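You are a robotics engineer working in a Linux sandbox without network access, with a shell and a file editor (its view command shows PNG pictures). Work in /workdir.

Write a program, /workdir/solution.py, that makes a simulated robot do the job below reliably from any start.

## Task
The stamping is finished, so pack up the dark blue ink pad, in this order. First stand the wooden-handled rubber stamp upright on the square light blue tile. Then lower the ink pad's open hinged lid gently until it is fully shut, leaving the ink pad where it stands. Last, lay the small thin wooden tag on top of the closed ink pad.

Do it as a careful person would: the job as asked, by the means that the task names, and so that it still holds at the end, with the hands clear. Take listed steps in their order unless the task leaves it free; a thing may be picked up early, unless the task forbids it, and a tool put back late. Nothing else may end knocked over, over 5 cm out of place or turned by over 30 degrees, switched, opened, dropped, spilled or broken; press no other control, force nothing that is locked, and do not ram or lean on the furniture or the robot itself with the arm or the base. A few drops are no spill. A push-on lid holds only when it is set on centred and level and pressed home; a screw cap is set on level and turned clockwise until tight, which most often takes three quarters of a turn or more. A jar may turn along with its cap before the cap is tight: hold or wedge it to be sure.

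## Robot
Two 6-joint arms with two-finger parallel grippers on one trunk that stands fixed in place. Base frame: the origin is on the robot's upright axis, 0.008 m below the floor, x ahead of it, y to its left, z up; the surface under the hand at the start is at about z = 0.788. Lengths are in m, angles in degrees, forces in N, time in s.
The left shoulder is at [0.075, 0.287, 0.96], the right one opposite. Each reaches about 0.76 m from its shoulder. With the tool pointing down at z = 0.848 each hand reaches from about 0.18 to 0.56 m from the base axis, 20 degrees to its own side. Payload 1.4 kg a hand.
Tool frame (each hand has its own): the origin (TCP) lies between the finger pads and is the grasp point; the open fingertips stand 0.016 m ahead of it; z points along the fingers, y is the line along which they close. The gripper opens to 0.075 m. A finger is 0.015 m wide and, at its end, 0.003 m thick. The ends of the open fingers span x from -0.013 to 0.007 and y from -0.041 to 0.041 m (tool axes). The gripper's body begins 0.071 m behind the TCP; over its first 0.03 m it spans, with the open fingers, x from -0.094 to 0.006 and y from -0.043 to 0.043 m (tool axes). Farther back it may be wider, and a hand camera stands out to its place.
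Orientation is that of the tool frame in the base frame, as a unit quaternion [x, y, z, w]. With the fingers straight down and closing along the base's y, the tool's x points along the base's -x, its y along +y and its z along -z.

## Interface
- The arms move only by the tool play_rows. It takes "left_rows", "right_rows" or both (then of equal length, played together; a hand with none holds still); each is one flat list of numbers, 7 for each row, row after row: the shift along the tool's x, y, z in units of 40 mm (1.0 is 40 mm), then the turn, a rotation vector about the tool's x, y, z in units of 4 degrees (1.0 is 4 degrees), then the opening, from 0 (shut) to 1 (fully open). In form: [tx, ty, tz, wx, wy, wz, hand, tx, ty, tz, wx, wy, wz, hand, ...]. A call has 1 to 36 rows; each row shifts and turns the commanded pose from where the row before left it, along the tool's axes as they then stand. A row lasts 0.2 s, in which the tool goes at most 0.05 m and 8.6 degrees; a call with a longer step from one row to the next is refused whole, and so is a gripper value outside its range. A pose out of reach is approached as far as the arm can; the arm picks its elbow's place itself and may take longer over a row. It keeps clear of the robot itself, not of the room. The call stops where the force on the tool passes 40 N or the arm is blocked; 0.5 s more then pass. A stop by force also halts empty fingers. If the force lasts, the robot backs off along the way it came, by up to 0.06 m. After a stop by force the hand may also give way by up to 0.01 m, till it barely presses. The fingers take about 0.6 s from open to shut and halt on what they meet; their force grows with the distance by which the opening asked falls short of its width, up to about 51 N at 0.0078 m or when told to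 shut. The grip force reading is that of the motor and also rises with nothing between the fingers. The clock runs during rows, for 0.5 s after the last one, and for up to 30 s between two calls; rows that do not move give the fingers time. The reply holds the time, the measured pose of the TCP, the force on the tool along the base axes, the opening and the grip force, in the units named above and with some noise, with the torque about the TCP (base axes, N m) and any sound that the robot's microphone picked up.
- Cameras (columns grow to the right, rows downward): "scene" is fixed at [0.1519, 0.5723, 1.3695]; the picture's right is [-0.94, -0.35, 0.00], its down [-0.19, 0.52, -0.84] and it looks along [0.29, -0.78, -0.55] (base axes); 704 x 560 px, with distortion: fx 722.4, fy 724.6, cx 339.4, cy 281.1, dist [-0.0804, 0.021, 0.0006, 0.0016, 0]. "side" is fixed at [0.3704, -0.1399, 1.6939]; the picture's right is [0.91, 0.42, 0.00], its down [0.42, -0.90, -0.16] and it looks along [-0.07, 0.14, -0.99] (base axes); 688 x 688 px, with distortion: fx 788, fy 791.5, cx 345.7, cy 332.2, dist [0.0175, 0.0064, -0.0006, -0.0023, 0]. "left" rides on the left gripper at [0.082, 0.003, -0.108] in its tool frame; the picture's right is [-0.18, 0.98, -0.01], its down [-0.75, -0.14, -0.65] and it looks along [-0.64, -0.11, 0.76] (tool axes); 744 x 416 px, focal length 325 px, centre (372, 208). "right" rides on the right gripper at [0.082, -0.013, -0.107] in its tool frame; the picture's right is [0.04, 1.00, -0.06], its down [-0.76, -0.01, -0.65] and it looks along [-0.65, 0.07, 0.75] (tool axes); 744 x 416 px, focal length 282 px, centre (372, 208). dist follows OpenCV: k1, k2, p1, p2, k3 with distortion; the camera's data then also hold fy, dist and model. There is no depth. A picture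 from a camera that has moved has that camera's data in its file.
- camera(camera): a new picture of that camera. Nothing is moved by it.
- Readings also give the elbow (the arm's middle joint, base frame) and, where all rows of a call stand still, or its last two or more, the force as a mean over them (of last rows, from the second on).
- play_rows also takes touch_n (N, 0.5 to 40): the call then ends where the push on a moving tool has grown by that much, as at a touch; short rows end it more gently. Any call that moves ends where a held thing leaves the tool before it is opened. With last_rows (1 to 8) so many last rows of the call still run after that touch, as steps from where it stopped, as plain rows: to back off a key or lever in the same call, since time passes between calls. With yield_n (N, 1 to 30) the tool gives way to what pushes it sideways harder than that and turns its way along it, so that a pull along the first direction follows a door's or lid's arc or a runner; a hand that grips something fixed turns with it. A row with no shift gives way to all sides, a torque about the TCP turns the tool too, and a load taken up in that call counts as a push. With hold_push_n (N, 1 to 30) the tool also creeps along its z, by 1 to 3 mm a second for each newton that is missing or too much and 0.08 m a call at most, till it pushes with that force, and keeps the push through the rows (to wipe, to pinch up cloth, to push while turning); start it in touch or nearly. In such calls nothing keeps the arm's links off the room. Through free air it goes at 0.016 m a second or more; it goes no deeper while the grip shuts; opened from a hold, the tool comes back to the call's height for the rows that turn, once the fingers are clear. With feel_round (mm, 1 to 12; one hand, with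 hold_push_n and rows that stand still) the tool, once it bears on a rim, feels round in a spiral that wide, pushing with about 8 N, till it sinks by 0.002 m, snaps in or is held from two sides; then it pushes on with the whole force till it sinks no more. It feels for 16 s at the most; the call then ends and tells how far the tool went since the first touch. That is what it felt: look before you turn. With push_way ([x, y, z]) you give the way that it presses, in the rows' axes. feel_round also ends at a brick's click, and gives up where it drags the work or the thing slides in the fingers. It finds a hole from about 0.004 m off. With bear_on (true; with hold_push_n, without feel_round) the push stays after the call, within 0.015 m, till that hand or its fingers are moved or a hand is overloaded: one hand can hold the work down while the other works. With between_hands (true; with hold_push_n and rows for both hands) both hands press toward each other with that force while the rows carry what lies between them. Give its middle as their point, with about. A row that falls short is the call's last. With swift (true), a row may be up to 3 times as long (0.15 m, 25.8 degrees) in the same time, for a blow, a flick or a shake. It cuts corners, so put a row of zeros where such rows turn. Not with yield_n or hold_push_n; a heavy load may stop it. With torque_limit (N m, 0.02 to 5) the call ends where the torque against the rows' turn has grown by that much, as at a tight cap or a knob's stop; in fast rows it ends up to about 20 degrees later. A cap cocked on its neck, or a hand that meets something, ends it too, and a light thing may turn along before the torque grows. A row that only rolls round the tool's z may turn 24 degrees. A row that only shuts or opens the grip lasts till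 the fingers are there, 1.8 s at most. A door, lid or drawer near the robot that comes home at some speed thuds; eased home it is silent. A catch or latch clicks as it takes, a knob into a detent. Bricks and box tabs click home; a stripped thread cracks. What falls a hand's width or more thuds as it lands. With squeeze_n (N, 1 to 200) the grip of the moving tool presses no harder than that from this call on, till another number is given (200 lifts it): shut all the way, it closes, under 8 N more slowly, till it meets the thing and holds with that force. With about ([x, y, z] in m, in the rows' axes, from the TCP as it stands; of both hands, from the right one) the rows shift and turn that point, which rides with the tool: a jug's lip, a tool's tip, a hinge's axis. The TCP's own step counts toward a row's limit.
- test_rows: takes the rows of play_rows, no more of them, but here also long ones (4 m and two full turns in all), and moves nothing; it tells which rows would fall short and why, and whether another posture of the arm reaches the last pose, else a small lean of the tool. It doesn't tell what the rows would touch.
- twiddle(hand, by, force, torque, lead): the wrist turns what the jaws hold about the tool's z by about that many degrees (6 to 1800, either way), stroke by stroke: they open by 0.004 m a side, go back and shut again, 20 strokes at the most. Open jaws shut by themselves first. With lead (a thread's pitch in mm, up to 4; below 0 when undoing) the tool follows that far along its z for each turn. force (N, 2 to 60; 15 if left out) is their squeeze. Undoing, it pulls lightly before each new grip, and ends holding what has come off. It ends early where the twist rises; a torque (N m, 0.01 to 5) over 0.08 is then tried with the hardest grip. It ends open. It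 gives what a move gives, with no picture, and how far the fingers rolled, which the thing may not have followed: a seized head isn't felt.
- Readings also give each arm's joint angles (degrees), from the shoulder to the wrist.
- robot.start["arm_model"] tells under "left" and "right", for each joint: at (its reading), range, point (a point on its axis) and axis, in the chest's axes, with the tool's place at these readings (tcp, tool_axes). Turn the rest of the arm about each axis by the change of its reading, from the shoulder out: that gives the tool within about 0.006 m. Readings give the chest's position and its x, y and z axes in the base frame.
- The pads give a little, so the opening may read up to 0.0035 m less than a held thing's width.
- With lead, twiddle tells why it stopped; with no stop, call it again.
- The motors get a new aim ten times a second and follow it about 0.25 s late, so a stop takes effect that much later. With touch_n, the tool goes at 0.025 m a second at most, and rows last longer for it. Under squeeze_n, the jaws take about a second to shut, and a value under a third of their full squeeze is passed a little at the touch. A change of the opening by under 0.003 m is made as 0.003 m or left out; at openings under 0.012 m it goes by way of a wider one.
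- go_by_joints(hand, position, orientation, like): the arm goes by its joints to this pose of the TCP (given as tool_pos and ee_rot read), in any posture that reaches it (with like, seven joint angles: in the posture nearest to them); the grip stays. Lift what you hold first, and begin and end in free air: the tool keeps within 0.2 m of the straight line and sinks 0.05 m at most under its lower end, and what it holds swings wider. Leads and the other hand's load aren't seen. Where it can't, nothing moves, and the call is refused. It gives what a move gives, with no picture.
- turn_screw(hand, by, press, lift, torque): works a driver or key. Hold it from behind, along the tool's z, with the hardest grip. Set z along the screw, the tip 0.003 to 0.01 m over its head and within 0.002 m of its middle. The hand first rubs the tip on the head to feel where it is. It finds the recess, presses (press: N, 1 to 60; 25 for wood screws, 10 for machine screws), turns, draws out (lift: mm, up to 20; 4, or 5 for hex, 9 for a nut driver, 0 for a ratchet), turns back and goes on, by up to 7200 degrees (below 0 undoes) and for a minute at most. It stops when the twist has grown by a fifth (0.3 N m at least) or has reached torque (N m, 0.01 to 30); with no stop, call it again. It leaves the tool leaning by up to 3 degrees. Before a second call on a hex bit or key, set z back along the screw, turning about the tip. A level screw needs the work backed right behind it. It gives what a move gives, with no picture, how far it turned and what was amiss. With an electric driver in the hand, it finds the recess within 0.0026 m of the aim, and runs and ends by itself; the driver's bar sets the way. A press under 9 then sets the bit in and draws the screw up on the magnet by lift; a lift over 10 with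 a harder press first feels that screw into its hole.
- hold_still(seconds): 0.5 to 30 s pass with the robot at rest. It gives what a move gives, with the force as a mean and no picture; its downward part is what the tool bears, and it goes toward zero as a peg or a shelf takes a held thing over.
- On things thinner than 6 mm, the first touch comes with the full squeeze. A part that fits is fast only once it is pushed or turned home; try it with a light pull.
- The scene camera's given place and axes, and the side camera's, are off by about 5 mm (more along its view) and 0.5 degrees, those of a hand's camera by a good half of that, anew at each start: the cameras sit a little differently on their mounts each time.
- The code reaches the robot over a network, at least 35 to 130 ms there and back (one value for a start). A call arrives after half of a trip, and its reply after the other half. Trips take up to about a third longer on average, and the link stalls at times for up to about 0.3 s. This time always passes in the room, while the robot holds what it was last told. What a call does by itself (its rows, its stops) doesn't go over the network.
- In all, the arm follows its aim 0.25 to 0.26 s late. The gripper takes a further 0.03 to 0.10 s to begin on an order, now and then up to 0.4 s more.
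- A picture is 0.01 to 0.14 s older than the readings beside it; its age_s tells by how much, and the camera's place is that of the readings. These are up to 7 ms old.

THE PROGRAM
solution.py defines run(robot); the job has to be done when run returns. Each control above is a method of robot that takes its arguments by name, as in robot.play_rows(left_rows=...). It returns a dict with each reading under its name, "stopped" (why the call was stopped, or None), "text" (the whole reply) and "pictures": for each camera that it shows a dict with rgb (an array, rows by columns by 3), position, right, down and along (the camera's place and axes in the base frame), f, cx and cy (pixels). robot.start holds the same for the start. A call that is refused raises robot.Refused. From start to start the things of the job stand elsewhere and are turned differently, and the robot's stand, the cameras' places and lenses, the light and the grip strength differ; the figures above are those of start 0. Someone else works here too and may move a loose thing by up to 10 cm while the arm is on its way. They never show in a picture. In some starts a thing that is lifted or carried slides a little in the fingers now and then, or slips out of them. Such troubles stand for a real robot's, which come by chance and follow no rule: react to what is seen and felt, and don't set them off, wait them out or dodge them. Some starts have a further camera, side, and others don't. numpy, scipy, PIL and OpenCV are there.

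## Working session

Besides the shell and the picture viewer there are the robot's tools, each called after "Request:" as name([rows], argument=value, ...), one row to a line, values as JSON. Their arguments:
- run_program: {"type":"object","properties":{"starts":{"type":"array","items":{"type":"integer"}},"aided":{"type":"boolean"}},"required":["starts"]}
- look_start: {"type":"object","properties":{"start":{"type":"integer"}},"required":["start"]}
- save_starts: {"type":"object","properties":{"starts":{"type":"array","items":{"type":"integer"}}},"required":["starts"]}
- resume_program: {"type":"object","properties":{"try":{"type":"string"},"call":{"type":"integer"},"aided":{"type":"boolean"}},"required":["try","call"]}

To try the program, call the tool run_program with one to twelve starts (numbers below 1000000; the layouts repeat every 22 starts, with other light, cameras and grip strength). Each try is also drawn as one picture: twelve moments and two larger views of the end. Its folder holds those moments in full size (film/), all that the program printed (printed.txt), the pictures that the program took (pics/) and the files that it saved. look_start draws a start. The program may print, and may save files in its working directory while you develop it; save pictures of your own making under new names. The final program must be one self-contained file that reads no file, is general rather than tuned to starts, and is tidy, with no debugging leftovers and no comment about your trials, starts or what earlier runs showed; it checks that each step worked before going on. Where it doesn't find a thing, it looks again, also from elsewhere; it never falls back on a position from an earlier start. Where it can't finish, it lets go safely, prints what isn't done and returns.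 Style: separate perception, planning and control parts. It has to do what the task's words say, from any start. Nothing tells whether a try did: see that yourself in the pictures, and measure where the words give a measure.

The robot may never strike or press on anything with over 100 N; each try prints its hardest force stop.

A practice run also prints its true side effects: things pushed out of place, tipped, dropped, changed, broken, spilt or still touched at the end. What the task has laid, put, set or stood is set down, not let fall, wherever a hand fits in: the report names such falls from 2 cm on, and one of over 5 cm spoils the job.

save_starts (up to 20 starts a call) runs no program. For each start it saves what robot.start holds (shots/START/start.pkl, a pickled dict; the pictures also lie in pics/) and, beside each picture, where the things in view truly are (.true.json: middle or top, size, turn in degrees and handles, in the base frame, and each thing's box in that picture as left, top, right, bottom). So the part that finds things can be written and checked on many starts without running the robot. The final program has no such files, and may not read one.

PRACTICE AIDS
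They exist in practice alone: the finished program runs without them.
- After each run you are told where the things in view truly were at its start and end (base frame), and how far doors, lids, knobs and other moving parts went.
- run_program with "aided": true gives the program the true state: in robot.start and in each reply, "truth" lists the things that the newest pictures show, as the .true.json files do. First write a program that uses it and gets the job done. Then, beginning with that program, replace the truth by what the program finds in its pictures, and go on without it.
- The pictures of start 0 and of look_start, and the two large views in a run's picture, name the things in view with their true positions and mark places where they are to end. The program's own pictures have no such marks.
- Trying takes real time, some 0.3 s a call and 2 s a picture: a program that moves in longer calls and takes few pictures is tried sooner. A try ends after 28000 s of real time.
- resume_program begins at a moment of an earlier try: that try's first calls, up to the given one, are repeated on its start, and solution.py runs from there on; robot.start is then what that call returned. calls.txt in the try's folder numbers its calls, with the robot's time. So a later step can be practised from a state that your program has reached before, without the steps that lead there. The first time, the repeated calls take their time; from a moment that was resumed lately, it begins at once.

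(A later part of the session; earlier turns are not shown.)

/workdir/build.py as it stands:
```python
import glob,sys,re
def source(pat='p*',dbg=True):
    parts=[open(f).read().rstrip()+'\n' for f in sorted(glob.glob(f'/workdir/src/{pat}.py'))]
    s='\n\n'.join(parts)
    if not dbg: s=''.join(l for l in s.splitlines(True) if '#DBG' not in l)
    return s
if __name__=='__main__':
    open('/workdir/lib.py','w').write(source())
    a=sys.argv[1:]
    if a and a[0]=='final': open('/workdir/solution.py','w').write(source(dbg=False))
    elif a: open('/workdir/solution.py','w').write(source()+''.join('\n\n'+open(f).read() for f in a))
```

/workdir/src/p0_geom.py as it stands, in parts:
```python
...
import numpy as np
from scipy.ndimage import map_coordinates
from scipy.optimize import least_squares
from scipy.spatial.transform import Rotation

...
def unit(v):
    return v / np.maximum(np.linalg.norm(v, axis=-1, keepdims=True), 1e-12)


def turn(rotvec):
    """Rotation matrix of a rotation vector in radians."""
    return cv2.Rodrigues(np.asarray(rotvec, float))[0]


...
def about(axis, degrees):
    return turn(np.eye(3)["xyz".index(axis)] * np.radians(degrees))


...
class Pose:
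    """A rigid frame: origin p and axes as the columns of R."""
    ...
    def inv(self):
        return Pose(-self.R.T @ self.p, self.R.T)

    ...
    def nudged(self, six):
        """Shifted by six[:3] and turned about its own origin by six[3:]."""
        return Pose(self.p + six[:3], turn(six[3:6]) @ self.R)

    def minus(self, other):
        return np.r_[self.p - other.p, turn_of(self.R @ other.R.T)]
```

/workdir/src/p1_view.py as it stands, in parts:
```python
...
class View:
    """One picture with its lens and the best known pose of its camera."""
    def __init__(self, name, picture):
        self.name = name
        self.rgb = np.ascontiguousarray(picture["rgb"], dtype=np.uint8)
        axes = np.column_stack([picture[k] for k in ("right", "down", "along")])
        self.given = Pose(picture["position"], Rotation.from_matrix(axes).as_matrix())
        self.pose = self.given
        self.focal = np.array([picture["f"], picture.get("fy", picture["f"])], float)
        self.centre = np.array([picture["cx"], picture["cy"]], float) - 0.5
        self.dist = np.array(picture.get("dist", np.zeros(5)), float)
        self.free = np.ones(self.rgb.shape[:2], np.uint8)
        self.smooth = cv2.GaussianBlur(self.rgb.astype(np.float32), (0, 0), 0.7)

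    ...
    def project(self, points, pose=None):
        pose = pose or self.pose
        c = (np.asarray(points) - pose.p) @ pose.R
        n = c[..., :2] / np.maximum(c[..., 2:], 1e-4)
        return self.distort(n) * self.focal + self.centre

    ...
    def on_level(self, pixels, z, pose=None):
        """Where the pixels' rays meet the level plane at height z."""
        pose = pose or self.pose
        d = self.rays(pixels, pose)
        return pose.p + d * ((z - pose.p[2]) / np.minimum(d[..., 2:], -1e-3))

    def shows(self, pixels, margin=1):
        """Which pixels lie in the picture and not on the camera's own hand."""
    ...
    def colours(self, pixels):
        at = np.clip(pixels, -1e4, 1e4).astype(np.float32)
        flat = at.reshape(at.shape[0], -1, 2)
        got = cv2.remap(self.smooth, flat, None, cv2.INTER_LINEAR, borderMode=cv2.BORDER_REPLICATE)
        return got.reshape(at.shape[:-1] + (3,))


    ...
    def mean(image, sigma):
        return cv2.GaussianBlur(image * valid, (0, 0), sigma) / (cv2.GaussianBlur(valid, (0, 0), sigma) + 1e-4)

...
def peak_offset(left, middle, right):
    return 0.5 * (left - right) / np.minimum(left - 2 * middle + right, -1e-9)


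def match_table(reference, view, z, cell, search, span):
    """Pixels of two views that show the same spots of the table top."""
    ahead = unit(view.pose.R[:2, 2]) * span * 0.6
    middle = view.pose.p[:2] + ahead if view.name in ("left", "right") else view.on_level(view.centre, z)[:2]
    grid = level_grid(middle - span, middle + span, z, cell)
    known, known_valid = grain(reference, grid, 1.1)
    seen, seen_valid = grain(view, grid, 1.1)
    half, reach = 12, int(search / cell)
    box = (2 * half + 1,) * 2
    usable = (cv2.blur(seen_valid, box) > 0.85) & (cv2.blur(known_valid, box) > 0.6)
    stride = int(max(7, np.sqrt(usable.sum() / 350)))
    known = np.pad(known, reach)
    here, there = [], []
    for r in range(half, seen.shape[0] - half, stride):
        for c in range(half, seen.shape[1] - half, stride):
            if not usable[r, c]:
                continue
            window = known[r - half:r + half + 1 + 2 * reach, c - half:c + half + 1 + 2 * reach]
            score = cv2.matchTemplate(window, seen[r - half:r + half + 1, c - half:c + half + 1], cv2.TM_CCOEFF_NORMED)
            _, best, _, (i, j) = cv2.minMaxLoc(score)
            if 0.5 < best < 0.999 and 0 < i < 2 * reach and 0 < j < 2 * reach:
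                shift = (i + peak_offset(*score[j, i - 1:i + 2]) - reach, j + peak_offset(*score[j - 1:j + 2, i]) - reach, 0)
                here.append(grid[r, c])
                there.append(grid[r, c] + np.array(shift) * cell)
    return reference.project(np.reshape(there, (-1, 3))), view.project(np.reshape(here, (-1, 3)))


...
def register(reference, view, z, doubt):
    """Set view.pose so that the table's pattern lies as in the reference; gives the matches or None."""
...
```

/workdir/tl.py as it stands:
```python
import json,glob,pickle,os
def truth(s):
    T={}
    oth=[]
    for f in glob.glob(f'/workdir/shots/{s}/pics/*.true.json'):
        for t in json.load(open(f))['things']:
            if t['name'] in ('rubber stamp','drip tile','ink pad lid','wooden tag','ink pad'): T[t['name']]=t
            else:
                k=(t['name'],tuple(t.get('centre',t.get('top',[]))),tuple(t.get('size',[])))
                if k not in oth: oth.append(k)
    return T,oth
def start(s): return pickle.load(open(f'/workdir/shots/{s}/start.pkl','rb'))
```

View /workdir/v/a.png

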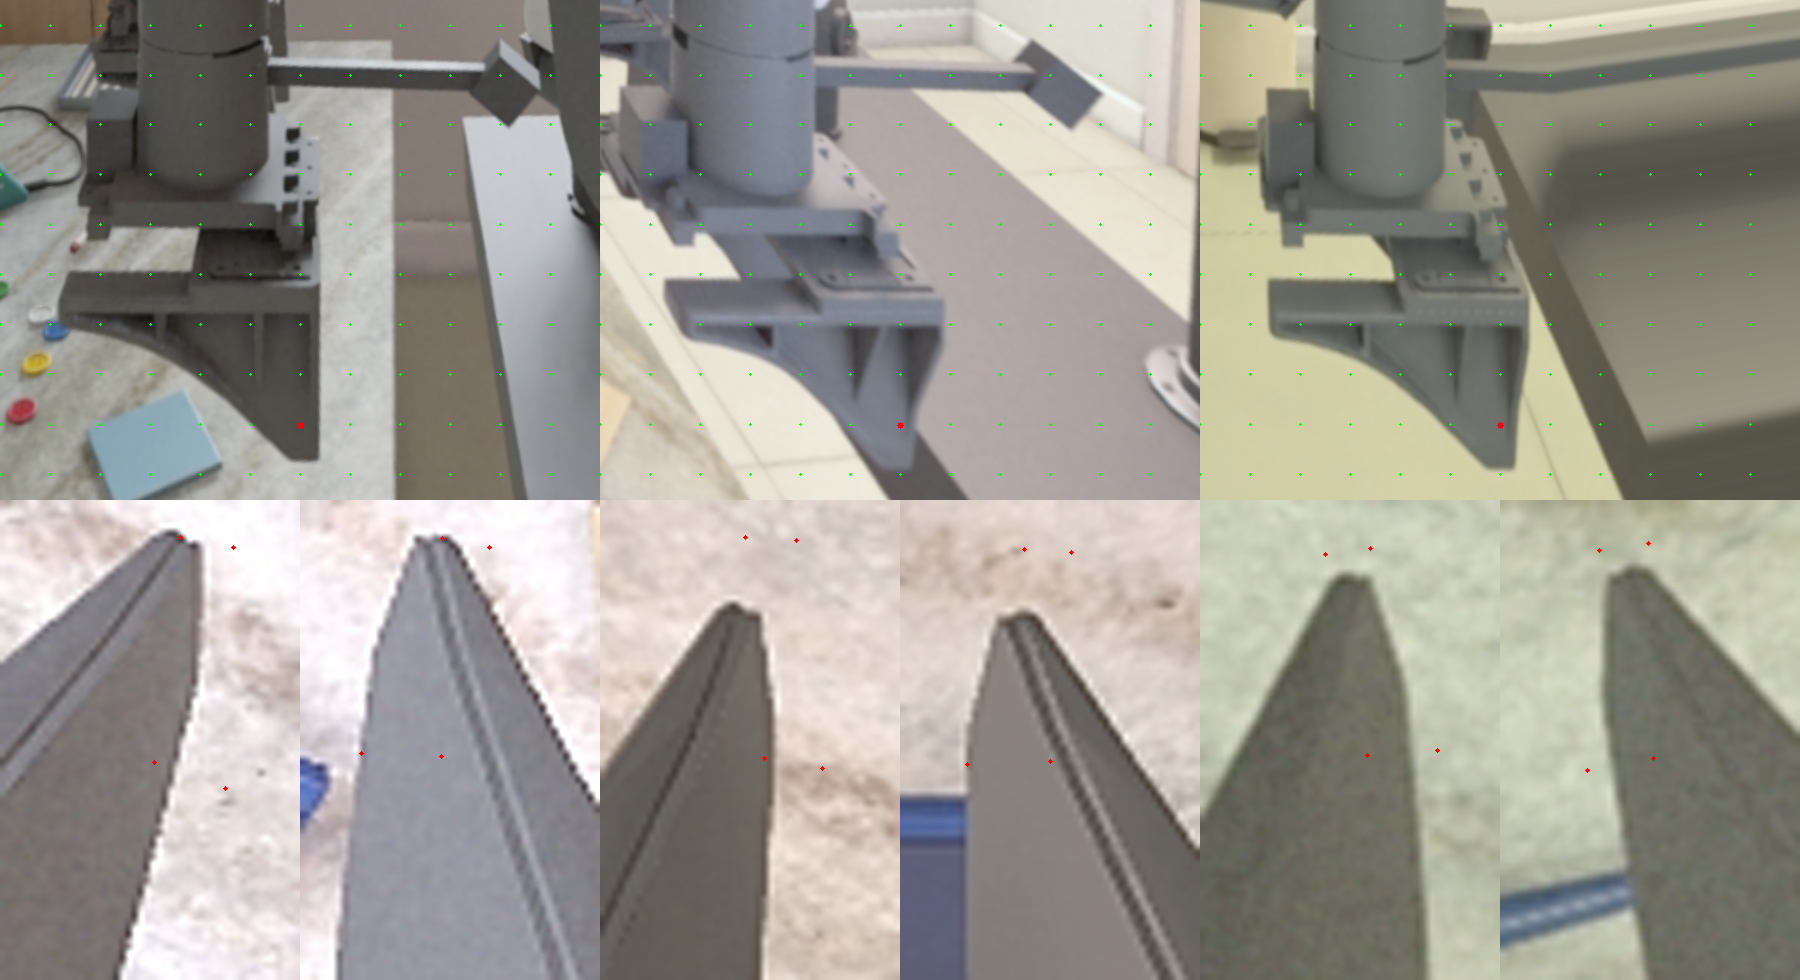

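```bash
cd /workdir; cat >> src/p1_view.py <<'E'


def level_world(reference, views, z):
    """Adjust the table's height and all cameras together; each view holds its matches and pivot."""
    everyone = [reference] + views
    doubts = np.concatenate([np.repeat((0.005, 0.06) if v.name in HANDS else (0.006, 0.009), 3) for v in everyone])
    frames = [Pose(v.pivot) for v in everyone]

    def poses(x):
        return [f.nudged(x[6 * i:6 * i + 6]) @ f.inv() @ v.given for i, (v, f) in enumerate(zip(everyone, frames))]

    def misfit(x):
        first, *rest = poses(x)
        parts = [(v.project(reference.on_level(v.matches[0], x[-1], first), pose) - v.matches[1]).ravel()
                 for v, pose in zip(views, rest)]
        return np.concatenate([np.tanh(p / 0.8) * 2 + p * 0.2 for p in parts] + [x[:-1] / doubts, [(x[-1] - z) / 0.012]])

    first_guess = np.concatenate([(v.pose @ v.given.inv() @ f).minus(f) for v, f in zip(everyone, frames)] + [[z]])
    fit = least_squares(misfit, first_guess, x_scale=np.r_[doubts, 0.01], max_nfev=40)
    for v, pose in zip(everyone, poses(fit.x)):
        v.pose = pose
    return float(fit.x[-1])
E
sed -i 's/^UP = .*/&\nHANDS = ("left", "right")/; s/^from scipy.ndimage import map_coordinates/from scipy.ndimage import distance_transform_edt, gaussian_filter1d/; s/^from scipy.spatial.transform/from scipy.spatial import ConvexHull\n&/' src/p0_geom.py
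sed -i 's/view.name in ("left", "right")/view.name in HANDS/; s/^        self.pose = self.given/&\n        self.pivot = self.given.p\n        self.matches = None/' src/p1_view.py
cat > src/p2_shapes.py <<'E'
# =============================================================================
# Perception: shapes of the things and fitting them to outlines
# =============================================================================

BLUE, WOOD = 1, -1


class Solid:
    """A convex piece of a thing, in the frame of its link."""

    def __init__(self, points, link=0):
        hull = ConvexHull(points)
        self.points = np.asarray(points, float)[hull.vertices]
        self.faces = np.unique(hull.equations.round(6), axis=0)
        self.link = link

    def entry(self, origin, directions, margin):
        """How far along each ray it enters the solid; inf where it misses."""
        slope = directions @ self.faces[:, :3].T
        gap = margin - (self.faces[:, :3] @ origin + self.faces[:, 3])
        t = gap / np.where(np.abs(slope) < 1e-9, 1e-9, slope)
        enter = np.where(slope < 0, t, -np.inf).max(1)
        leave = np.where(slope >= 0, t, np.inf).min(1)
        return np.where((enter < leave) & (leave > 0), enter, np.inf)


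def ring(length, width, z, radius=0.0, x=0.0):
    """Corners of a level rectangle, rounded by radius."""
    arcs = np.radians(np.linspace(0, 90, 4 if radius else 1))
    return [(x + sx * (length / 2 - radius + radius * np.cos(a)), sy * (width / 2 - radius + radius * np.sin(a)), z)
            for sx in (-1, 1) for sy in (-1, 1) for a in arcs]


def slab(length, width, low, high):
    return Solid(ring(length, width, low) + ring(length, width, high))


def turned(profile):
    arcs = np.radians(np.arange(0, 360, 22.5))
    return Solid([(r * np.cos(a), r * np.sin(a), z) for r, z in profile for a in arcs])


class Thing:
    """A thing's state: foot x, y, z, yaw, two leans, size factor and lid angle (radians)."""

    X, Y, Z, YAW, ROLL, PITCH, SIZE, LID = range(8)
    RESTING = (0.03, 0.03, 0, 0.5, 0, 0, 0.02, 0)

    def __init__(self, foot, yaw=0.0, size=1.0, lid=0.0, lean=(0.0, 0.0)):
        self.state = np.r_[foot, np.radians([yaw, *lean]), size, np.radians(lid)]
        self.support = 0.0

    @property
    def foot(self):
        return self.state[:3].copy()

    @property
    def yaw(self):
        return float(np.degrees(self.state[self.YAW]))

    @property
    def size(self):
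        return float(self.state[self.SIZE])

    @property
    def pose(self):
        return self.links(self.state)[0]

    def copy(self):
        twin = type(self)(self.foot)
        twin.state, twin.support = self.state.copy(), self.support
        return twin

    def put(self, pose):
        self.state[:3] = pose.p
        self.state[3:6] = Rotation.from_matrix(pose.R).as_euler("ZXY")
        return self

    def links(self, state):
        return [Pose(state[:3], turn((0, 0, state[3])) @ turn((state[4], 0, 0)) @ turn((0, state[5], 0)))]

    def placed(self, points, link, state=None):
        state = self.state if state is None else state
        frames = self.links(state)
        if np.isscalar(link):
            return frames[link] @ (points * state[self.SIZE])
        return np.choose(link[:, None], [f @ (points * state[self.SIZE]) for f in frames])

    def corners(self):
        return [self.placed(s.points, s.link) for s in self.solids]

    def entry(self, origin, directions, margin=0.0, skip=None):
        frames = self.links(self.state)
        nearest = np.full(len(directions), np.inf)
        for solid in self.solids:
            if solid is not skip:
                f = frames[solid.link]
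                nearest = np.minimum(nearest, solid.entry((f.inv() @ origin) / self.size, directions @ f.R / self.size, margin))
        return nearest


class Tag(Thing):
    name, hue = "tag", WOOD
    LENGTH, WIDTH, THICK = 0.080, 0.050, 0.003
    solids = [slab(LENGTH, WIDTH, 0.001, THICK)]


class Tile(Thing):
    name, hue = "tile", BLUE
    SIDE, THICK = 0.072, 0.0058
    RESTING = (0.03, 0.03, 0, 0.5, 0, 0, 0.05, 0)
    solids = [slab(SIDE, SIDE, 0.0005, THICK)]


class Stamp(Thing):
    """Its block is long along y."""

    name, hue = "stamp", WOOD
    LENGTH, WIDTH, BLOCK, KNOB, KNOB_RADIUS, HEIGHT = 0.058, 0.023, 0.022, 0.055, 0.0135, 0.069
    solids = [slab(WIDTH, LENGTH, 0.004, BLOCK),
              turned([(0.007, BLOCK), (0.007, 0.040)]),
              turned([(0.007, 0.040), (0.0125, 0.050), (0.0135, 0.056), (0.012, 0.062), (0.008, 0.0668), (0.003, 0.069)])]


class Pad(Thing):
    """Its x points to the hinge; the lid's frame lies on the hinge, level when shut."""

    name, hue = "ink pad", BLUE
    DEPTH, WIDTH, FELT, TOP = 0.071, 0.110, 0.0137, 0.016
    HINGE = np.array([0.0365, 0.0, 0.008])
    LID_LENGTH, LID_WIDTH, LID_DEPTH = 0.073, 0.112, 0.008
    RESTING = (0.03, 0.03, 0, 0.5, 0, 0, 0.02, 1.0)
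    solids = [slab(DEPTH, WIDTH, 0.0, 0.007), slab(0.063, 0.101, 0.007, FELT),
              Solid(ring(LID_LENGTH, LID_WIDTH, 0, 0.008, -0.0365) + ring(LID_LENGTH, LID_WIDTH, 0.006, 0.008, -0.0365)
                    + ring(LID_LENGTH - 0.004, LID_WIDTH - 0.004, LID_DEPTH, 0.006, -0.0365), link=1)]

    @property
    def lid(self):
        return float(np.degrees(self.state[self.LID]))

    def links(self, state):
        base = super().links(state)[0]
        return [base, base @ Pose(self.HINGE * state[self.SIZE], turn((0, state[self.LID], 0)))]

    def lid_frame(self, degrees):
        return self.pose @ Pose(self.HINGE * self.size, about("y", degrees))


def outline(thing, view, others=(), spacing=3.0):
    """Points of the thing's visible outline: in link frames, their links, pixels and outward normals."""
    found = []
    for solid, corners in zip(thing.solids, thing.corners()):
        if ((corners - view.pose.p) @ view.pose.R[:, 2]).min() < 0.01:
            continue
        flat = view.project(corners)
        first = cv2.convexHull(flat.astype(np.float32), returnPoints=False).ravel()
        second = np.roll(first, -1)
        sides = flat[second] - flat[first]
        ends = np.r_[0, np.cumsum(np.linalg.norm(sides, axis=1))]
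        along = np.arange(spacing / 2, ends[-1], max(spacing, ends[-1] / 160))
        side = np.searchsorted(ends, along) - 1
        share = ((along - ends[side]) / np.diff(ends)[side])[:, None]
        local = solid.points[first[side]] * (1 - share) + solid.points[second[side]] * share
        world = thing.placed(local, solid.link)
        pixels = view.project(world)
        normals = unit(sides[side] @ np.array([[0, -1], [1, 0]]))
        normals *= np.sign(((pixels - flat.mean(0)) * normals).sum(1))[:, None]
        rays = world - view.pose.p
        keep = view.shows(pixels, 4) & np.isinf(thing.entry(view.pose.p, rays, 0.0005, solid))
        for other in others:
            entry = other.entry(view.pose.p, rays, 0.001)
            keep &= np.isinf(entry) if other.hue == thing.hue else entry > 0.985
        found.append((local[keep], np.full(keep.sum(), solid.link), pixels[keep], normals[keep]))
    if not found:
        return np.zeros((0, 3)), np.zeros(0, int), np.zeros((0, 2)), np.zeros((0, 2))
    return [np.concatenate(part) for part in zip(*found)]


def blueness(rgb):
    return np.log((rgb[..., 2] + 12) / (rgb[..., 0] + 12))


def find_edges(view, pixels, normals, reach, feature, least):
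    """Offsets along the normals at which the feature falls off, and which of them are clear."""
    step, side = 0.5, 7
    offsets = np.arange(-np.ceil(reach) - side * step, np.ceil(reach) + side * step + 0.01, step)
    probes = pixels[:, None] + normals[:, None] * offsets[None, :, None]
    across = normals[:, None, ::-1] * [1, -1]
    rgb = sum(view.colours(probes + across * k) for k in (-1, 0, 1)) / 3
    total = np.cumsum(feature(rgb), 1)
    drop = (2 * total[:, side:-side] - total[:, :-2 * side] - total[:, 2 * side:]) / side
    drop *= view.shows(probes[:, side:-side], 3)
    best = np.argmax(drop * (1 - 0.3 * (offsets[side:-side] / np.ceil(reach)) ** 2), 1)
    rows = np.arange(len(pixels))
    clear = drop[rows, best] > least
    best += side
    contrast = unit(rgb[rows, best - 5] - rgb[rows, best + 5])
    slope = -gaussian_filter1d((rgb * contrast[:, None]).sum(-1), 1.0, axis=1, order=1)
    near = np.abs(np.arange(len(offsets))[None] - best[:, None]) <= 3
    best = np.argmax(np.where(near, slope, -np.inf), 1)
    fine = np.clip(peak_offset(slope[rows, best - 1], slope[rows, best], slope[rows, best + 1]), -1, 1)
    return offsets[best] + fine * step, clear


def fit_outline(thing, views, others=(), freedom=None, reaches=(0.012, 0.008, 0.005, 0.003, 0.002)):
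    """A copy of the thing moved onto its edges in the views; support is the share of outline that fits."""
    thing = thing.copy()
    thing.support = 0.0
    doubt = np.array(thing.RESTING if freedom is None else freedom, float)
    loose = np.flatnonzero(doubt)
    guess = thing.state.copy()

    def state_of(x):
        state = guess.copy()
        state[loose] += x * doubt[loose]
        return state

    for reach in reaches:
        edges, expected = [], 0
        for view in views:
            local, link, pixels, normals = outline(thing, view, others)
            if len(pixels) < 6:
                continue
            pixel_reach = np.clip(reach * view.focal[0] / np.linalg.norm(thing.foot - view.pose.p), 2.5, 40)
            offset, clear = find_edges(view, pixels, normals, pixel_reach, lambda rgb: thing.hue * blueness(rgb), 0.05)
            edges.append((view, local[clear], link[clear], (pixels + normals * offset[:, None])[clear], normals[clear]))
            expected += len(pixels)
        if sum(len(e[1]) for e in edges) < 12:
            thing.support = 0.0
            return thing

        def misfit(x):
            state = state_of(x)
            return np.concatenate([((v.project(thing.placed(local, link, state)) - target) * normals).sum(1)
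                                   for v, local, link, target, normals in edges])

        scale = max(0.7, reach * 200)
        x = (thing.state - guess)[loose] / doubt[loose]
        for _ in range(4):
            r = misfit(x)
            jacobian = np.column_stack([(misfit(x + e * 1e-3) - r) / 1e-3 for e in np.eye(len(x))])
            weighted = jacobian.T * (0.3 / (scale ** 2 + r ** 2))
            x = x - np.linalg.solve(weighted @ jacobian + np.eye(len(x)), weighted @ r + x)
        thing.state = state_of(x)
        thing.support = float((np.abs(misfit(x)) < 1.5).sum() / expected)
        thing.res = misfit(x)  #DBG
    return thing
E
cat > dv.py <<'E'
from lib import *
def overlay(view,things,centre=None,half=0.085,size=450,gamma=.8):
    c=view.project(things[0].foot+[0,0,.02] if centre is None else np.array(centre)); dist=np.linalg.norm(things[0].foot-view.pose.p)
    h=half*view.focal[0]/dist; k=size/2/h
    M=np.array([[k,0,size/2-k*c[0]],[0,k,size/2-k*c[1]]])
    im=cv2.warpAffine(((view.rgb[:,:,::-1]/255)**gamma*255).astype(np.uint8),M,(size,size),flags=cv2.INTER_CUBIC)
    for t in things:
        px=outline(t,view,[o for o in things if o is not t])[2]
        for p in px: cv2.circle(im,tuple(((p*k+M[:,2])*16).astype(int)),14,(0,255,0) if t.hue==BLUE else (0,0,255),-1,cv2.LINE_AA,4)
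    return im
def tile(ims,cols,f='/workdir/v/a.png'):
    ims=list(ims)+[ims[0]*0]*(-len(ims)%cols)
    cv2.imwrite(f,np.vstack([np.hstack(ims[i:i+cols]) for i in range(0,len(ims),cols)]))
E
cat > t_fit.py <<'E'
from dv import *
from tl import *
import time,pickle
np.set_printoptions(precision=1,suppress=True,linewidth=200)
ims=[];keep={}
for s in [s for s in range(40) if s not in(12,34)]:
    d=start(s);T,_=truth(s);zt=T['ink pad']['foot_top_z'][0];z=.785
    ref=View('scene',d['pictures']['scene']);vs=[]
    for c in ['left','right','side']:
        v=View(c,d['pictures'][c])
        if c!='side': v.pivot=np.array(d[c+'_tool_pos'])
        v.matches=register(ref,v,z,(.015,.08));vs.append(v)
    z=level_world(ref,vs,z)
    vs=[ref]+vs
    def mk(C,n,dy=0,**k):
        t=T[n];return C([*t['centre'][:2],t['foot_top_z'][0]-zt+z],t['yaw']+dy,**k)
    g=[mk(Pad,'ink pad',90,lid=T['ink pad lid']['now']),mk(Stamp,'rubber stamp',90),mk(Tile,'drip tile'),mk(Tag,'wooden tag')]
    f=list(g);t=time.time()
    for i in [0,1,0,2,3]: f[i]=fit_outline(f[i],vs,[o for o in f if o is not f[i]])
    if s<12: print(s,'dz %.1f'%((z-zt)*1e3),*['| %s %.1f s%.3f %.2f'%((a.foot-b.foot)[:2]*1e3,a.yaw-b.yaw,a.size,a.support) for a,b in zip(f,g)],round(f[0].lid,1),round(time.time()-t,1))
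    keep[s]=(vs,f,z)
    if s in(0,13): ims+=[overlay(v,f[:2],f[1].foot) for v in vs]
tile(ims,4)
for vs,f,z in keep.values():
    for v in vs: v.smooth=None
pickle.dump(keep,open('fits.pkl','wb'))
E
python3 build.py; python3 t_fit.py
```

```text
0 dz -1.8 | [ 0.1 -0.7] -0.5 s0.992 0.81 | [-0.6 -1.1] 0.0 s1.009 0.92 | [ 0.8 -1.6] 0.6 s0.979 0.78 | [-0.5 -0.7] 0.3 s1.001 0.89 90.7 0.3
1 dz 2.3 | [-3.5  3.6] 0.3 s0.976 0.84 | [-4.3  3.7] 0.5 s0.986 0.68 | [-2.4  4.2] -0.0 s1.000 0.83 | [-3.4  2.4] 0.8 s0.992 0.96 91.1 0.3
2 dz -0.2 | [0.2 2.2] -0.0 s0.984 0.77 | [-1.3  2.8] 0.5 s0.991 0.80 | [-0.2  1.6] 0.3 s0.957 0.92 | [-1.5  1.5] 1.2 s1.004 0.98 90.8 0.3
3 dz -2.8 | [ 1.8 -1.2] 0.6 s0.992 0.79 | [ 1.6 -0.7] -0.7 s0.995 0.72 | [ 1.1 -1.6] 0.3 s0.970 0.89 | [ 1.  -0.1] 0.9 s0.997 0.93 90.7 0.3
4 dz 3.2 | [ 2.6 -3.5] -0.0 s0.982 0.94 | [ 2.3 -2.9] 0.3 s0.990 0.98 | [ 3. -2.] 0.1 s0.957 0.92 | [ 2.9 -3.5] -0.6 s0.988 0.91 180.1 0.3
5 dz 1.4 | [-1.1 -1. ] 0.5 s0.983 0.82 | [-1.3 -0.8] -0.4 s0.997 0.86 | [ 0.2 -0.6] -0.1 s0.970 0.75 | [-0.4 -0.8] 0.8 s0.990 0.99 90.9 0.3
6 dz -1.5 | [1.6 9.9] 0.3 s0.989 0.81 | [0.1 8.5] -0.1 s0.998 0.86 | [0.8 9.2] -0.1 s1.018 0.74 | [ 0.4 10. ] -0.7 s1.008 0.80 90.5 0.3
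7 dz 1.6 | [-2.2  3. ] 0.4 s0.986 0.94 | [-3.1  3. ] 0.2 s1.000 0.80 | [-2.8  3.1] -0.7 s0.954 0.86 | [-2.4  2.2] 0.1 s0.990 0.75 180.4 0.3
8 dz -1.2 | [ 2.6 -1.3] -0.6 s0.985 0.85 | [ 2.1 -1.1] 1.1 s0.993 0.97 | [ 1.2 -1.6] -0.3 s0.968 0.77 | [ 1.8 -0.9] 0.3 s0.986 0.78 90.9 0.3
9 dz 0.5 | [0.7 1.3] 0.8 s0.981 0.84 | [-0.8  0.4] 0.4 s0.997 0.91 | [1.2 0.7] 0.1 s0.960 0.89 | [ 1.7 -0.4] 0.0 s0.994 1.00 90.9 0.3
10 dz -2.8 | [ 3.  -2.2] -0.0 s0.984 0.66 | [ 2.5 -3.6] -0.5 s0.988 0.75 | [ 1.4 -2.6] -0.2 s0.949 0.82 | [ 1.7 -0.8] -0.9 s1.001 0.98 178.5 0.3
11 dz -0.7 | [-0.3 -0.5] 0.6 s0.987 0.87 | [-0.3 -1.8] -0.8 s0.995 0.75 | [-1.4 -1.1] 0.2 s0.986 0.94 | [-0.5  0.3] -0.3 s0.996 1.00 179.8 0.3
```

View /workdir/v/a.png

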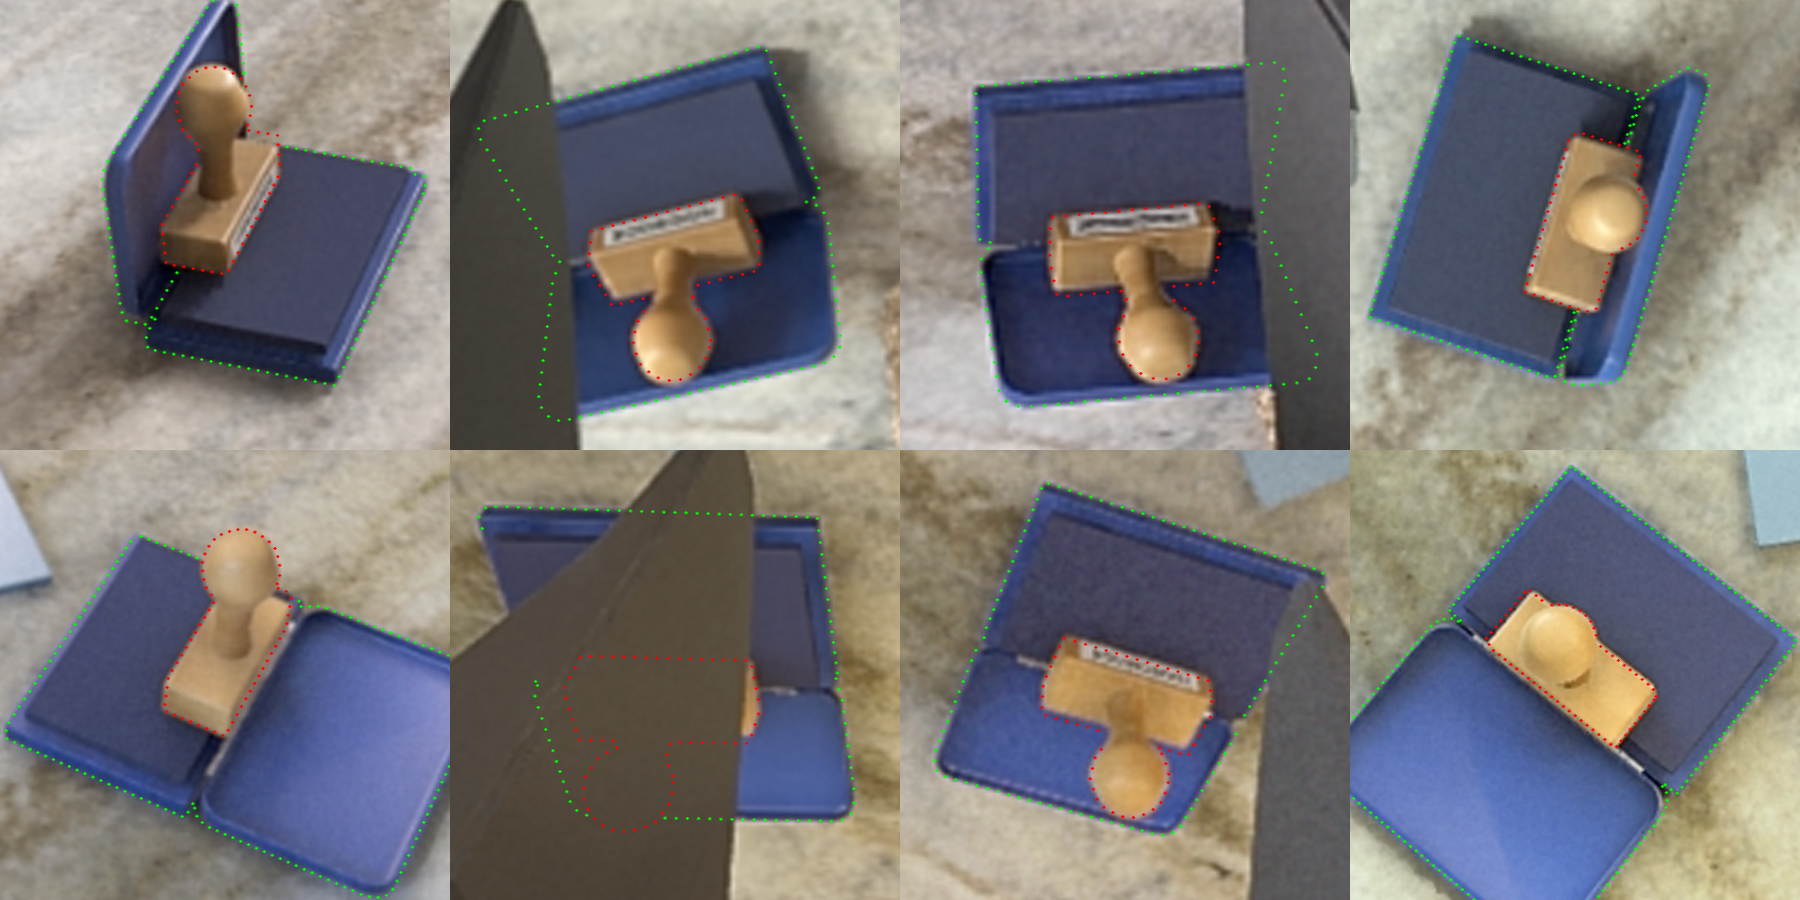

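```bash
cd /workdir; cat > t_shape.py <<'E'
from dv import *
import pickle
np.set_printoptions(precision=2,suppress=True,linewidth=200)
K=pickle.load(open('fits.pkl','rb'))
for vs,f,z in K.values():
    for v in vs: v.smooth=cv2.GaussianBlur(v.rgb.astype(np.float32),(0,0),.7)
def pad(p):
    D,W,B,hx,L0,L1,LW,r,lo,hi=p*1e-3
    Pad.HINGE=np.array([hx,0,.008]);L=L1-L0;c=-(L0+L1)/2
    Pad.solids=[slab(D,W,0,B),slab(.063,.101,.007,.0137),Solid(ring(L,LW,lo,r,c)+ring(L,LW,hi-.002,r,c)+ring(L-.004,LW-.004,hi,r-.002,c),1)]
def stamp(p):
    W,L,lo,hi,n,r1,r2,r3,r4,r5,H=p*1e-3
    Stamp.solids=[slab(W,L,lo,hi),turned([(n,hi),(n,.038)]),turned([(n,.038),(r1,.046),(r2,.051),(r3,.056),(r4,.062),(r5,.0665),(.003,H)])]
def sd(t,v,px):
    ds=[]
    for c in t.corners():
        f=v.project(c);h=f[cv2.convexHull(f.astype(np.float32),returnPoints=False).ravel()]
        n=unit((np.roll(h,-1,0)-h)@np.array([[0,-1],[1,0]]));n*=np.sign(((h-h.mean(0))*n).sum(1))[:,None]
        ds.append((px@n.T-(h*n).sum(1)).max(1))
    return np.min(ds,0)
for idx,fn,p in [(0,pad,np.array([71,110,7,36.5,0,73,112,8,0,8.])),(1,stamp,np.array([23,58,4,22,7,10.5,12.8,13.5,12,8,69.]))]:
    p0=p.copy()
    for s,(vs,f,z) in K.items(): f[idx].state[6]=f[3].size/np.mean([k[1][3].size for k in K.values()])
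    for it in range(4):
        H=np.eye(len(p))*1;g=(p-p0)*1
        for s,(vs,f,z) in K.items():
            fn(p);fr=list(f[idx].RESTING);fr[6]=0
            t=f[idx]=fit_outline(f[idx],vs,[f[1-idx]],fr,(.003,.002))
            E=[]
            for v in vs:
                _,_,px,n=outline(t,v,[f[1-idx]])
                if len(px)<6: continue
                o,c=find_edges(v,px,n,3,lambda r:t.hue*blueness(r),.2);E.append((v,(px+n*o[:,None])[c]))
            res=lambda t:np.concatenate([sd(t,v,px) for v,px in E])
            r=res(t);w=1/(1+(r/.6)**2);B=[]
            for k in np.flatnonzero(fr):
                u=t.copy();u.state[k]+=1e-4;B.append(res(u)-r)
            A=[]
            for e in np.eye(len(p)): fn(p+e*.05);A.append((res(t)-r)/.05)
            sw=np.sqrt(w)[:,None];A=np.array(A).T*sw;B=np.array(B).T*sw
            A-=B@np.linalg.lstsq(B,A,rcond=None)[0]
            H+=A.T@A;g+=A.T@(r*sw[:,0])
        p=p-np.linalg.solve(H,g);print(p,np.median(abs(r)))
    fn(p)
print(np.mean([k[1][3].size for k in K.values()]),np.std([k[1][3].size for k in K.values()]))
print(np.mean([f[0].pose.inv()@f[1].foot for _,f,_ in K.values()],0)*1e3)
E
python3 t_shape.py
cat > t_fing.py <<'E'
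from dv import *
from tl import *
np.set_printoptions(precision=2,suppress=True,linewidth=200)
V=[]
for s in range(40):
    d=start(s)
    for c in HANDS:
        v=View(c,d['pictures'][c]);tool=Pose(d[c+'_tool_pos'],Rotation.from_quat(d[c+'_ee_rot']).as_matrix())
        v.m=tool.inv()@v.given;v.off=np.zeros(6);v.g=d[c+'_finger_gap'];V.append(v)
ZI=np.array([14,8,0,-8,-16,-24,-30.]);ZO=np.array([14,8,0,-10,-20,-30.])
p=np.r_[[-4,-9,-16,-24,-32,-42,-52],[3,5.5,8.5,13,17,21],16.].astype(float)
def model(p,g):
    P=[];D=[];O=[]
    for sg in(-1,1):
        z=np.arange(-29,13.1,1.5);P+=[np.c_[np.interp(z,ZI[::-1],p[:7][::-1]),z*0+sg*g*500,z]];O+=[np.tile([0,-sg,0],(len(z),1))]
        P+=[np.c_[z*0+6,sg*(g*500+np.interp(z,ZO[::-1],p[7:13][::-1])),z]];O+=[np.tile([0,sg,0],(len(z),1))]
        y=np.linspace(.7,2,8);P+=[np.c_[y*0+6,sg*(g*500+y),y*0+p[13]]];O+=[np.tile([0,0,1],(8,1))]
    D=[np.gradient(a,axis=0) for a in P]
    return np.vstack(P)*1e-3,unit(np.vstack(D)),np.vstack(O)
dark=lambda r:-np.log(r.mean(-1)+10)
sig=np.r_[[.003]*3,[.005]*3]
for it,reach in enumerate([16,16,12,10,8,6,5,4,3,3,3,3]):
    H=np.eye(len(p))*.01;g=np.zeros(len(p));R=[]
    for v in V:
        P,D,O=model(p,v.g);pose=v.m.nudged(v.off);px=v.project(P,pose)
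        n=unit((v.project(P+D*1e-4,pose)-px)@np.array([[0,-1],[1,0]]));n*=np.sign(((v.project(P+O*1e-4,pose)-px)*n).sum(1))[:,None]
        o,c=find_edges(v,px,n,reach,dark,.15);tg=px+n*o[:,None]
        res=lambda p,off:((v.project(model(p,v.g)[0],v.m.nudged(off))-tg)*n).sum(1)[c]
        for k in range(3):
            r=res(p,v.off);w=1/((reach/6)**2+r**2)
            B=np.array([(res(p,v.off+e*1e-5)-r)/1e-5 for e in np.eye(6)]).T
            BB=B.T*w@B+np.diag(sig**-2.)
            v.off=v.off-np.linalg.solve(BB,B.T*w@r+v.off/sig**2)
        r=res(p,v.off);A=np.array([(res(p+e*.01,v.off)-r)/.01 for e in np.eye(len(p))]).T
        AB=A.T*w@B
        H+=A.T*w@A-AB@np.linalg.solve(BB,AB.T);g+=A.T*w@r-AB@np.linalg.solve(BB,B.T*w@r+v.off/sig**2);R.append(np.median(abs(r)))
    p-=np.linalg.solve(H,g)
off=np.array([v.off for v in V])*1e3
print(p,np.mean(R),np.max(R),off.mean(0),off.std(0))
ims=[]
for v in V[3:40:6][:6]:
    im=cv2.resize(v.rgb[:,:,::-1],None,fx=2,fy=2)
    for q in v.project(model(p,v.g)[0],v.m.nudged(v.off)): cv2.circle(im,tuple((q*2+1).astype(int)),1,(0,0,255),-1)
    ims.append(im[250:650,440:1040])
tile(ims,3)
E
python3 t_fing.py
```

```text
[ 70.29 109.17   7.64  36.61   0.93  72.03 109.51   9.63   0.29   7.6 ] 0.24040112110088785
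[ 70.12 108.94   7.79  36.58   1.27  71.8  109.15   9.65   0.39   7.68] 0.1712450194347639
[ 70.06 108.86   7.83  36.61   1.41  71.68 109.01   9.66   0.38   7.66] 0.2351102009401842
[ 70.04 108.83   7.87  36.64   1.5   71.6  108.95   9.65   0.35   7.64] 0.2529155409387416
[24.33 57.52  3.97 18.75  6.8  10.5  12.77 13.39 11.68  8.84 69.39] 0.398100669887242
[24.91 57.47  3.99 17.88  6.8  10.28 12.81 13.37 11.45  9.03 69.46] 0.2470833196308888
[25.21 57.49  4.03 17.57  6.73 10.5  12.78 13.37 11.31  9.09 69.39] 0.20665636420014266
[25.34 57.5   4.05 17.45  6.77 10.3  12.82 13.37 11.25  9.11 69.25] 0.18886788314870273
0.9923065188924928 0.006912976901164949
[26.19 -0.2  13.79]
[-11.28 -16.97 -22.68 -27.5  -32.6  -37.7  -41.56   1.98   3.03   4.45   6.22  10.29  14.51  15.62] 0.13177830180510988 0.23798208333976 [-2.83  0.49  2.86 -0.79  0.79 -0.34] [2.54 1.73 2.53 3.63 3.22 3.24]
```

View /workdir/v/a.png

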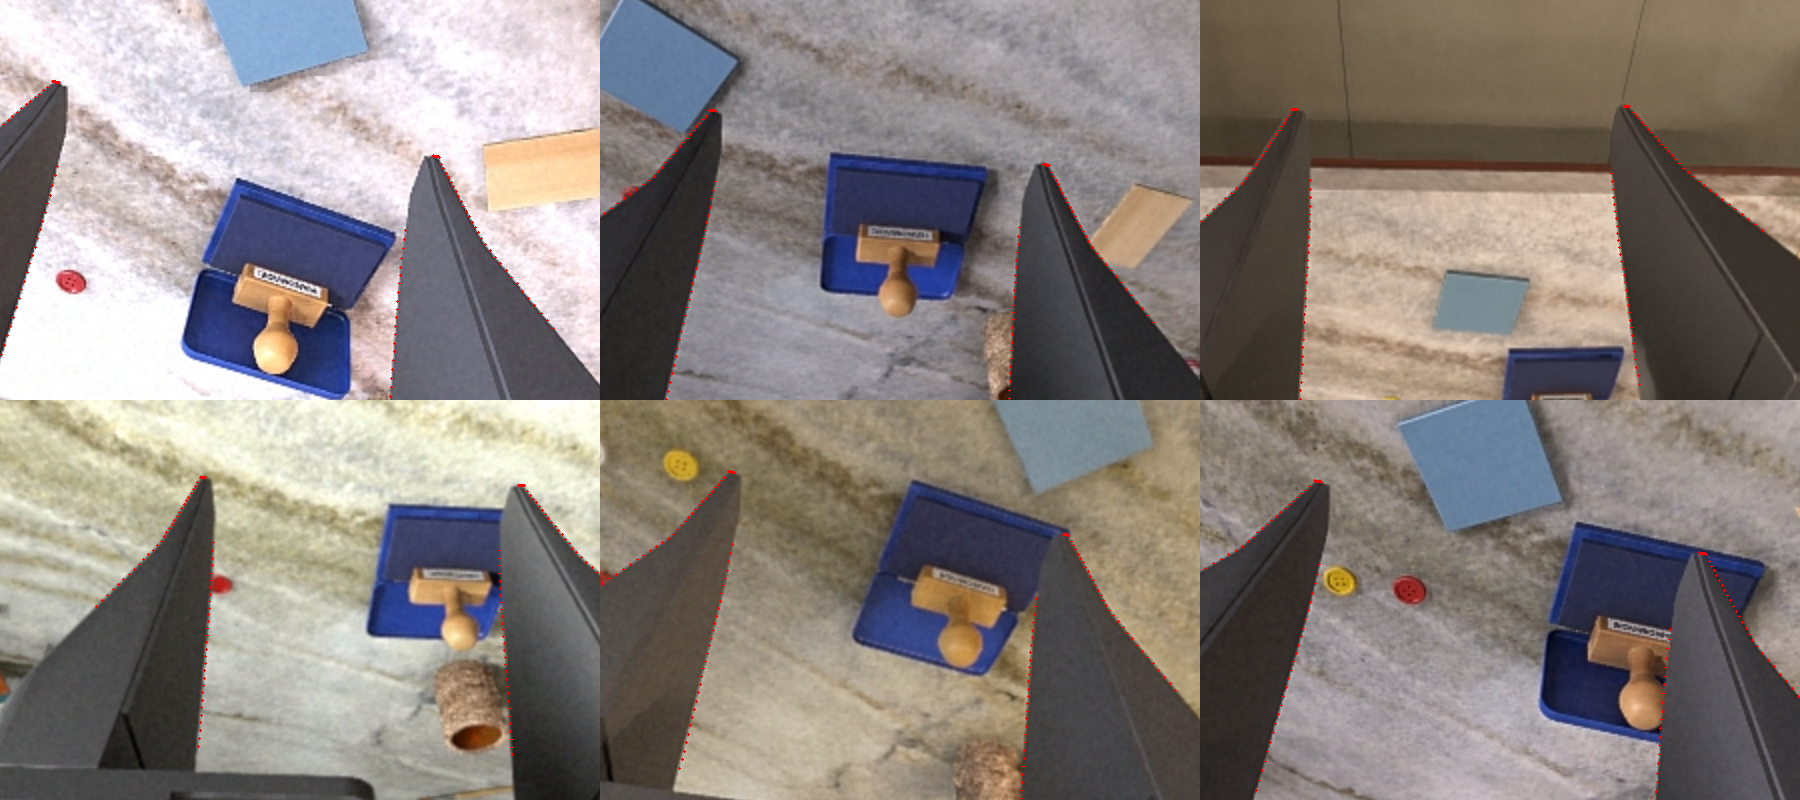

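```bash
cd /workdir; sed -i 's/v.g=d\[c+._finger_gap.\]/v.g=d[c+"_finger_gap"]+float(__import__("sys").argv[1])/' t_fing.py; python3 t_fing.py 0.0022; python3 -c "
from dv import *
from tl import *
import pickle
K=pickle.load(open('fits.pkl','rb'))
dz=np.array([z-truth(s)[0]['ink pad']['foot_top_z'][0] for s,(v,f,z) in K.items()]);print(dz.mean(),dz.std())
ts=np.array([f[2].size*.072/truth(s)[0]['drip tile']['size'][0] for s,(v,f,z) in K.items()]);print(ts.mean(),ts.std())
print(np.corrcoef([f[0].size for v,f,z in K.values()],[f[3].size for v,f,z in K.values()])[0,1], np.std([f[0].size for v,f,z in K.values()]))
for s in (0,1,5):
    m=start(s)['arm_model']['left'];print(m['at'],m['point'],m['tcp'],start(s)['left_tool_pos'],start(s)['chest position'])
"
```

```text
[-13.44 -19.14 -24.49 -29.37 -34.46 -39.55 -43.36   2.04   3.1    4.5    6.31  10.44  14.64  16.56] 0.13318565225840873 0.2660631829454967 [-1.    0.43  0.88 -0.84  0.97 -0.62] [2.6  1.72 2.57 3.88 3.18 3.34]
0.0009914387184445927 0.0023879669145674518
0.9713732841134007 0.012639222433279565
0.5196770476442223 0.005173818731929601
[40.98, 11.37, 0.0, 81.3, 87.15, 89.66, 40.87] [[0.06, 0.3, -0.0409], [0.0751, 0.2869, 0.0], [0.0751, 0.2869, 0.0], [0.1144, 0.2527, 0.2588], [0.3013, 0.0904, 0.3073], [0.3313, 0.0644, 0.2334], [0.3014, 0.0901, 0.198]] [0.2572, 0.0893, 0.0671] [0.2572, 0.0894, 1.0271] [0.0001, 0.0002, 0.9599]
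[41.59, 12.49, 0.0, 81.77, 85.75, 90.32, 41.44] [[0.06, 0.3, -0.0409], [0.0749, 0.2867, 0.0], [0.0749, 0.2867, 0.0], [0.1176, 0.2488, 0.2578], [0.3037, 0.0837, 0.2994], [0.3332, 0.0575, 0.2254], [0.3038, 0.0838, 0.1901]] [0.2603, 0.0845, 0.0589] [0.2604, 0.0845, 1.0186] [0.0001, -0.0, 0.9601]
[-0.21, 5.07, 0.0, 88.46, 87.1, 89.63, -0.19] [[0.06, 0.3, -0.0409], [0.08, 0.3, 0.0], [0.08, 0.3, 0.0], [0.1033, 0.3001, 0.263], [0.3516, 0.301, 0.3077], [0.3903, 0.3012, 0.2333], [0.3504, 0.3008, 0.1984]] [0.3049, 0.3, 0.0679] [0.3049, 0.3, 1.0278] [-0.0, -0.0, 0.96]
```

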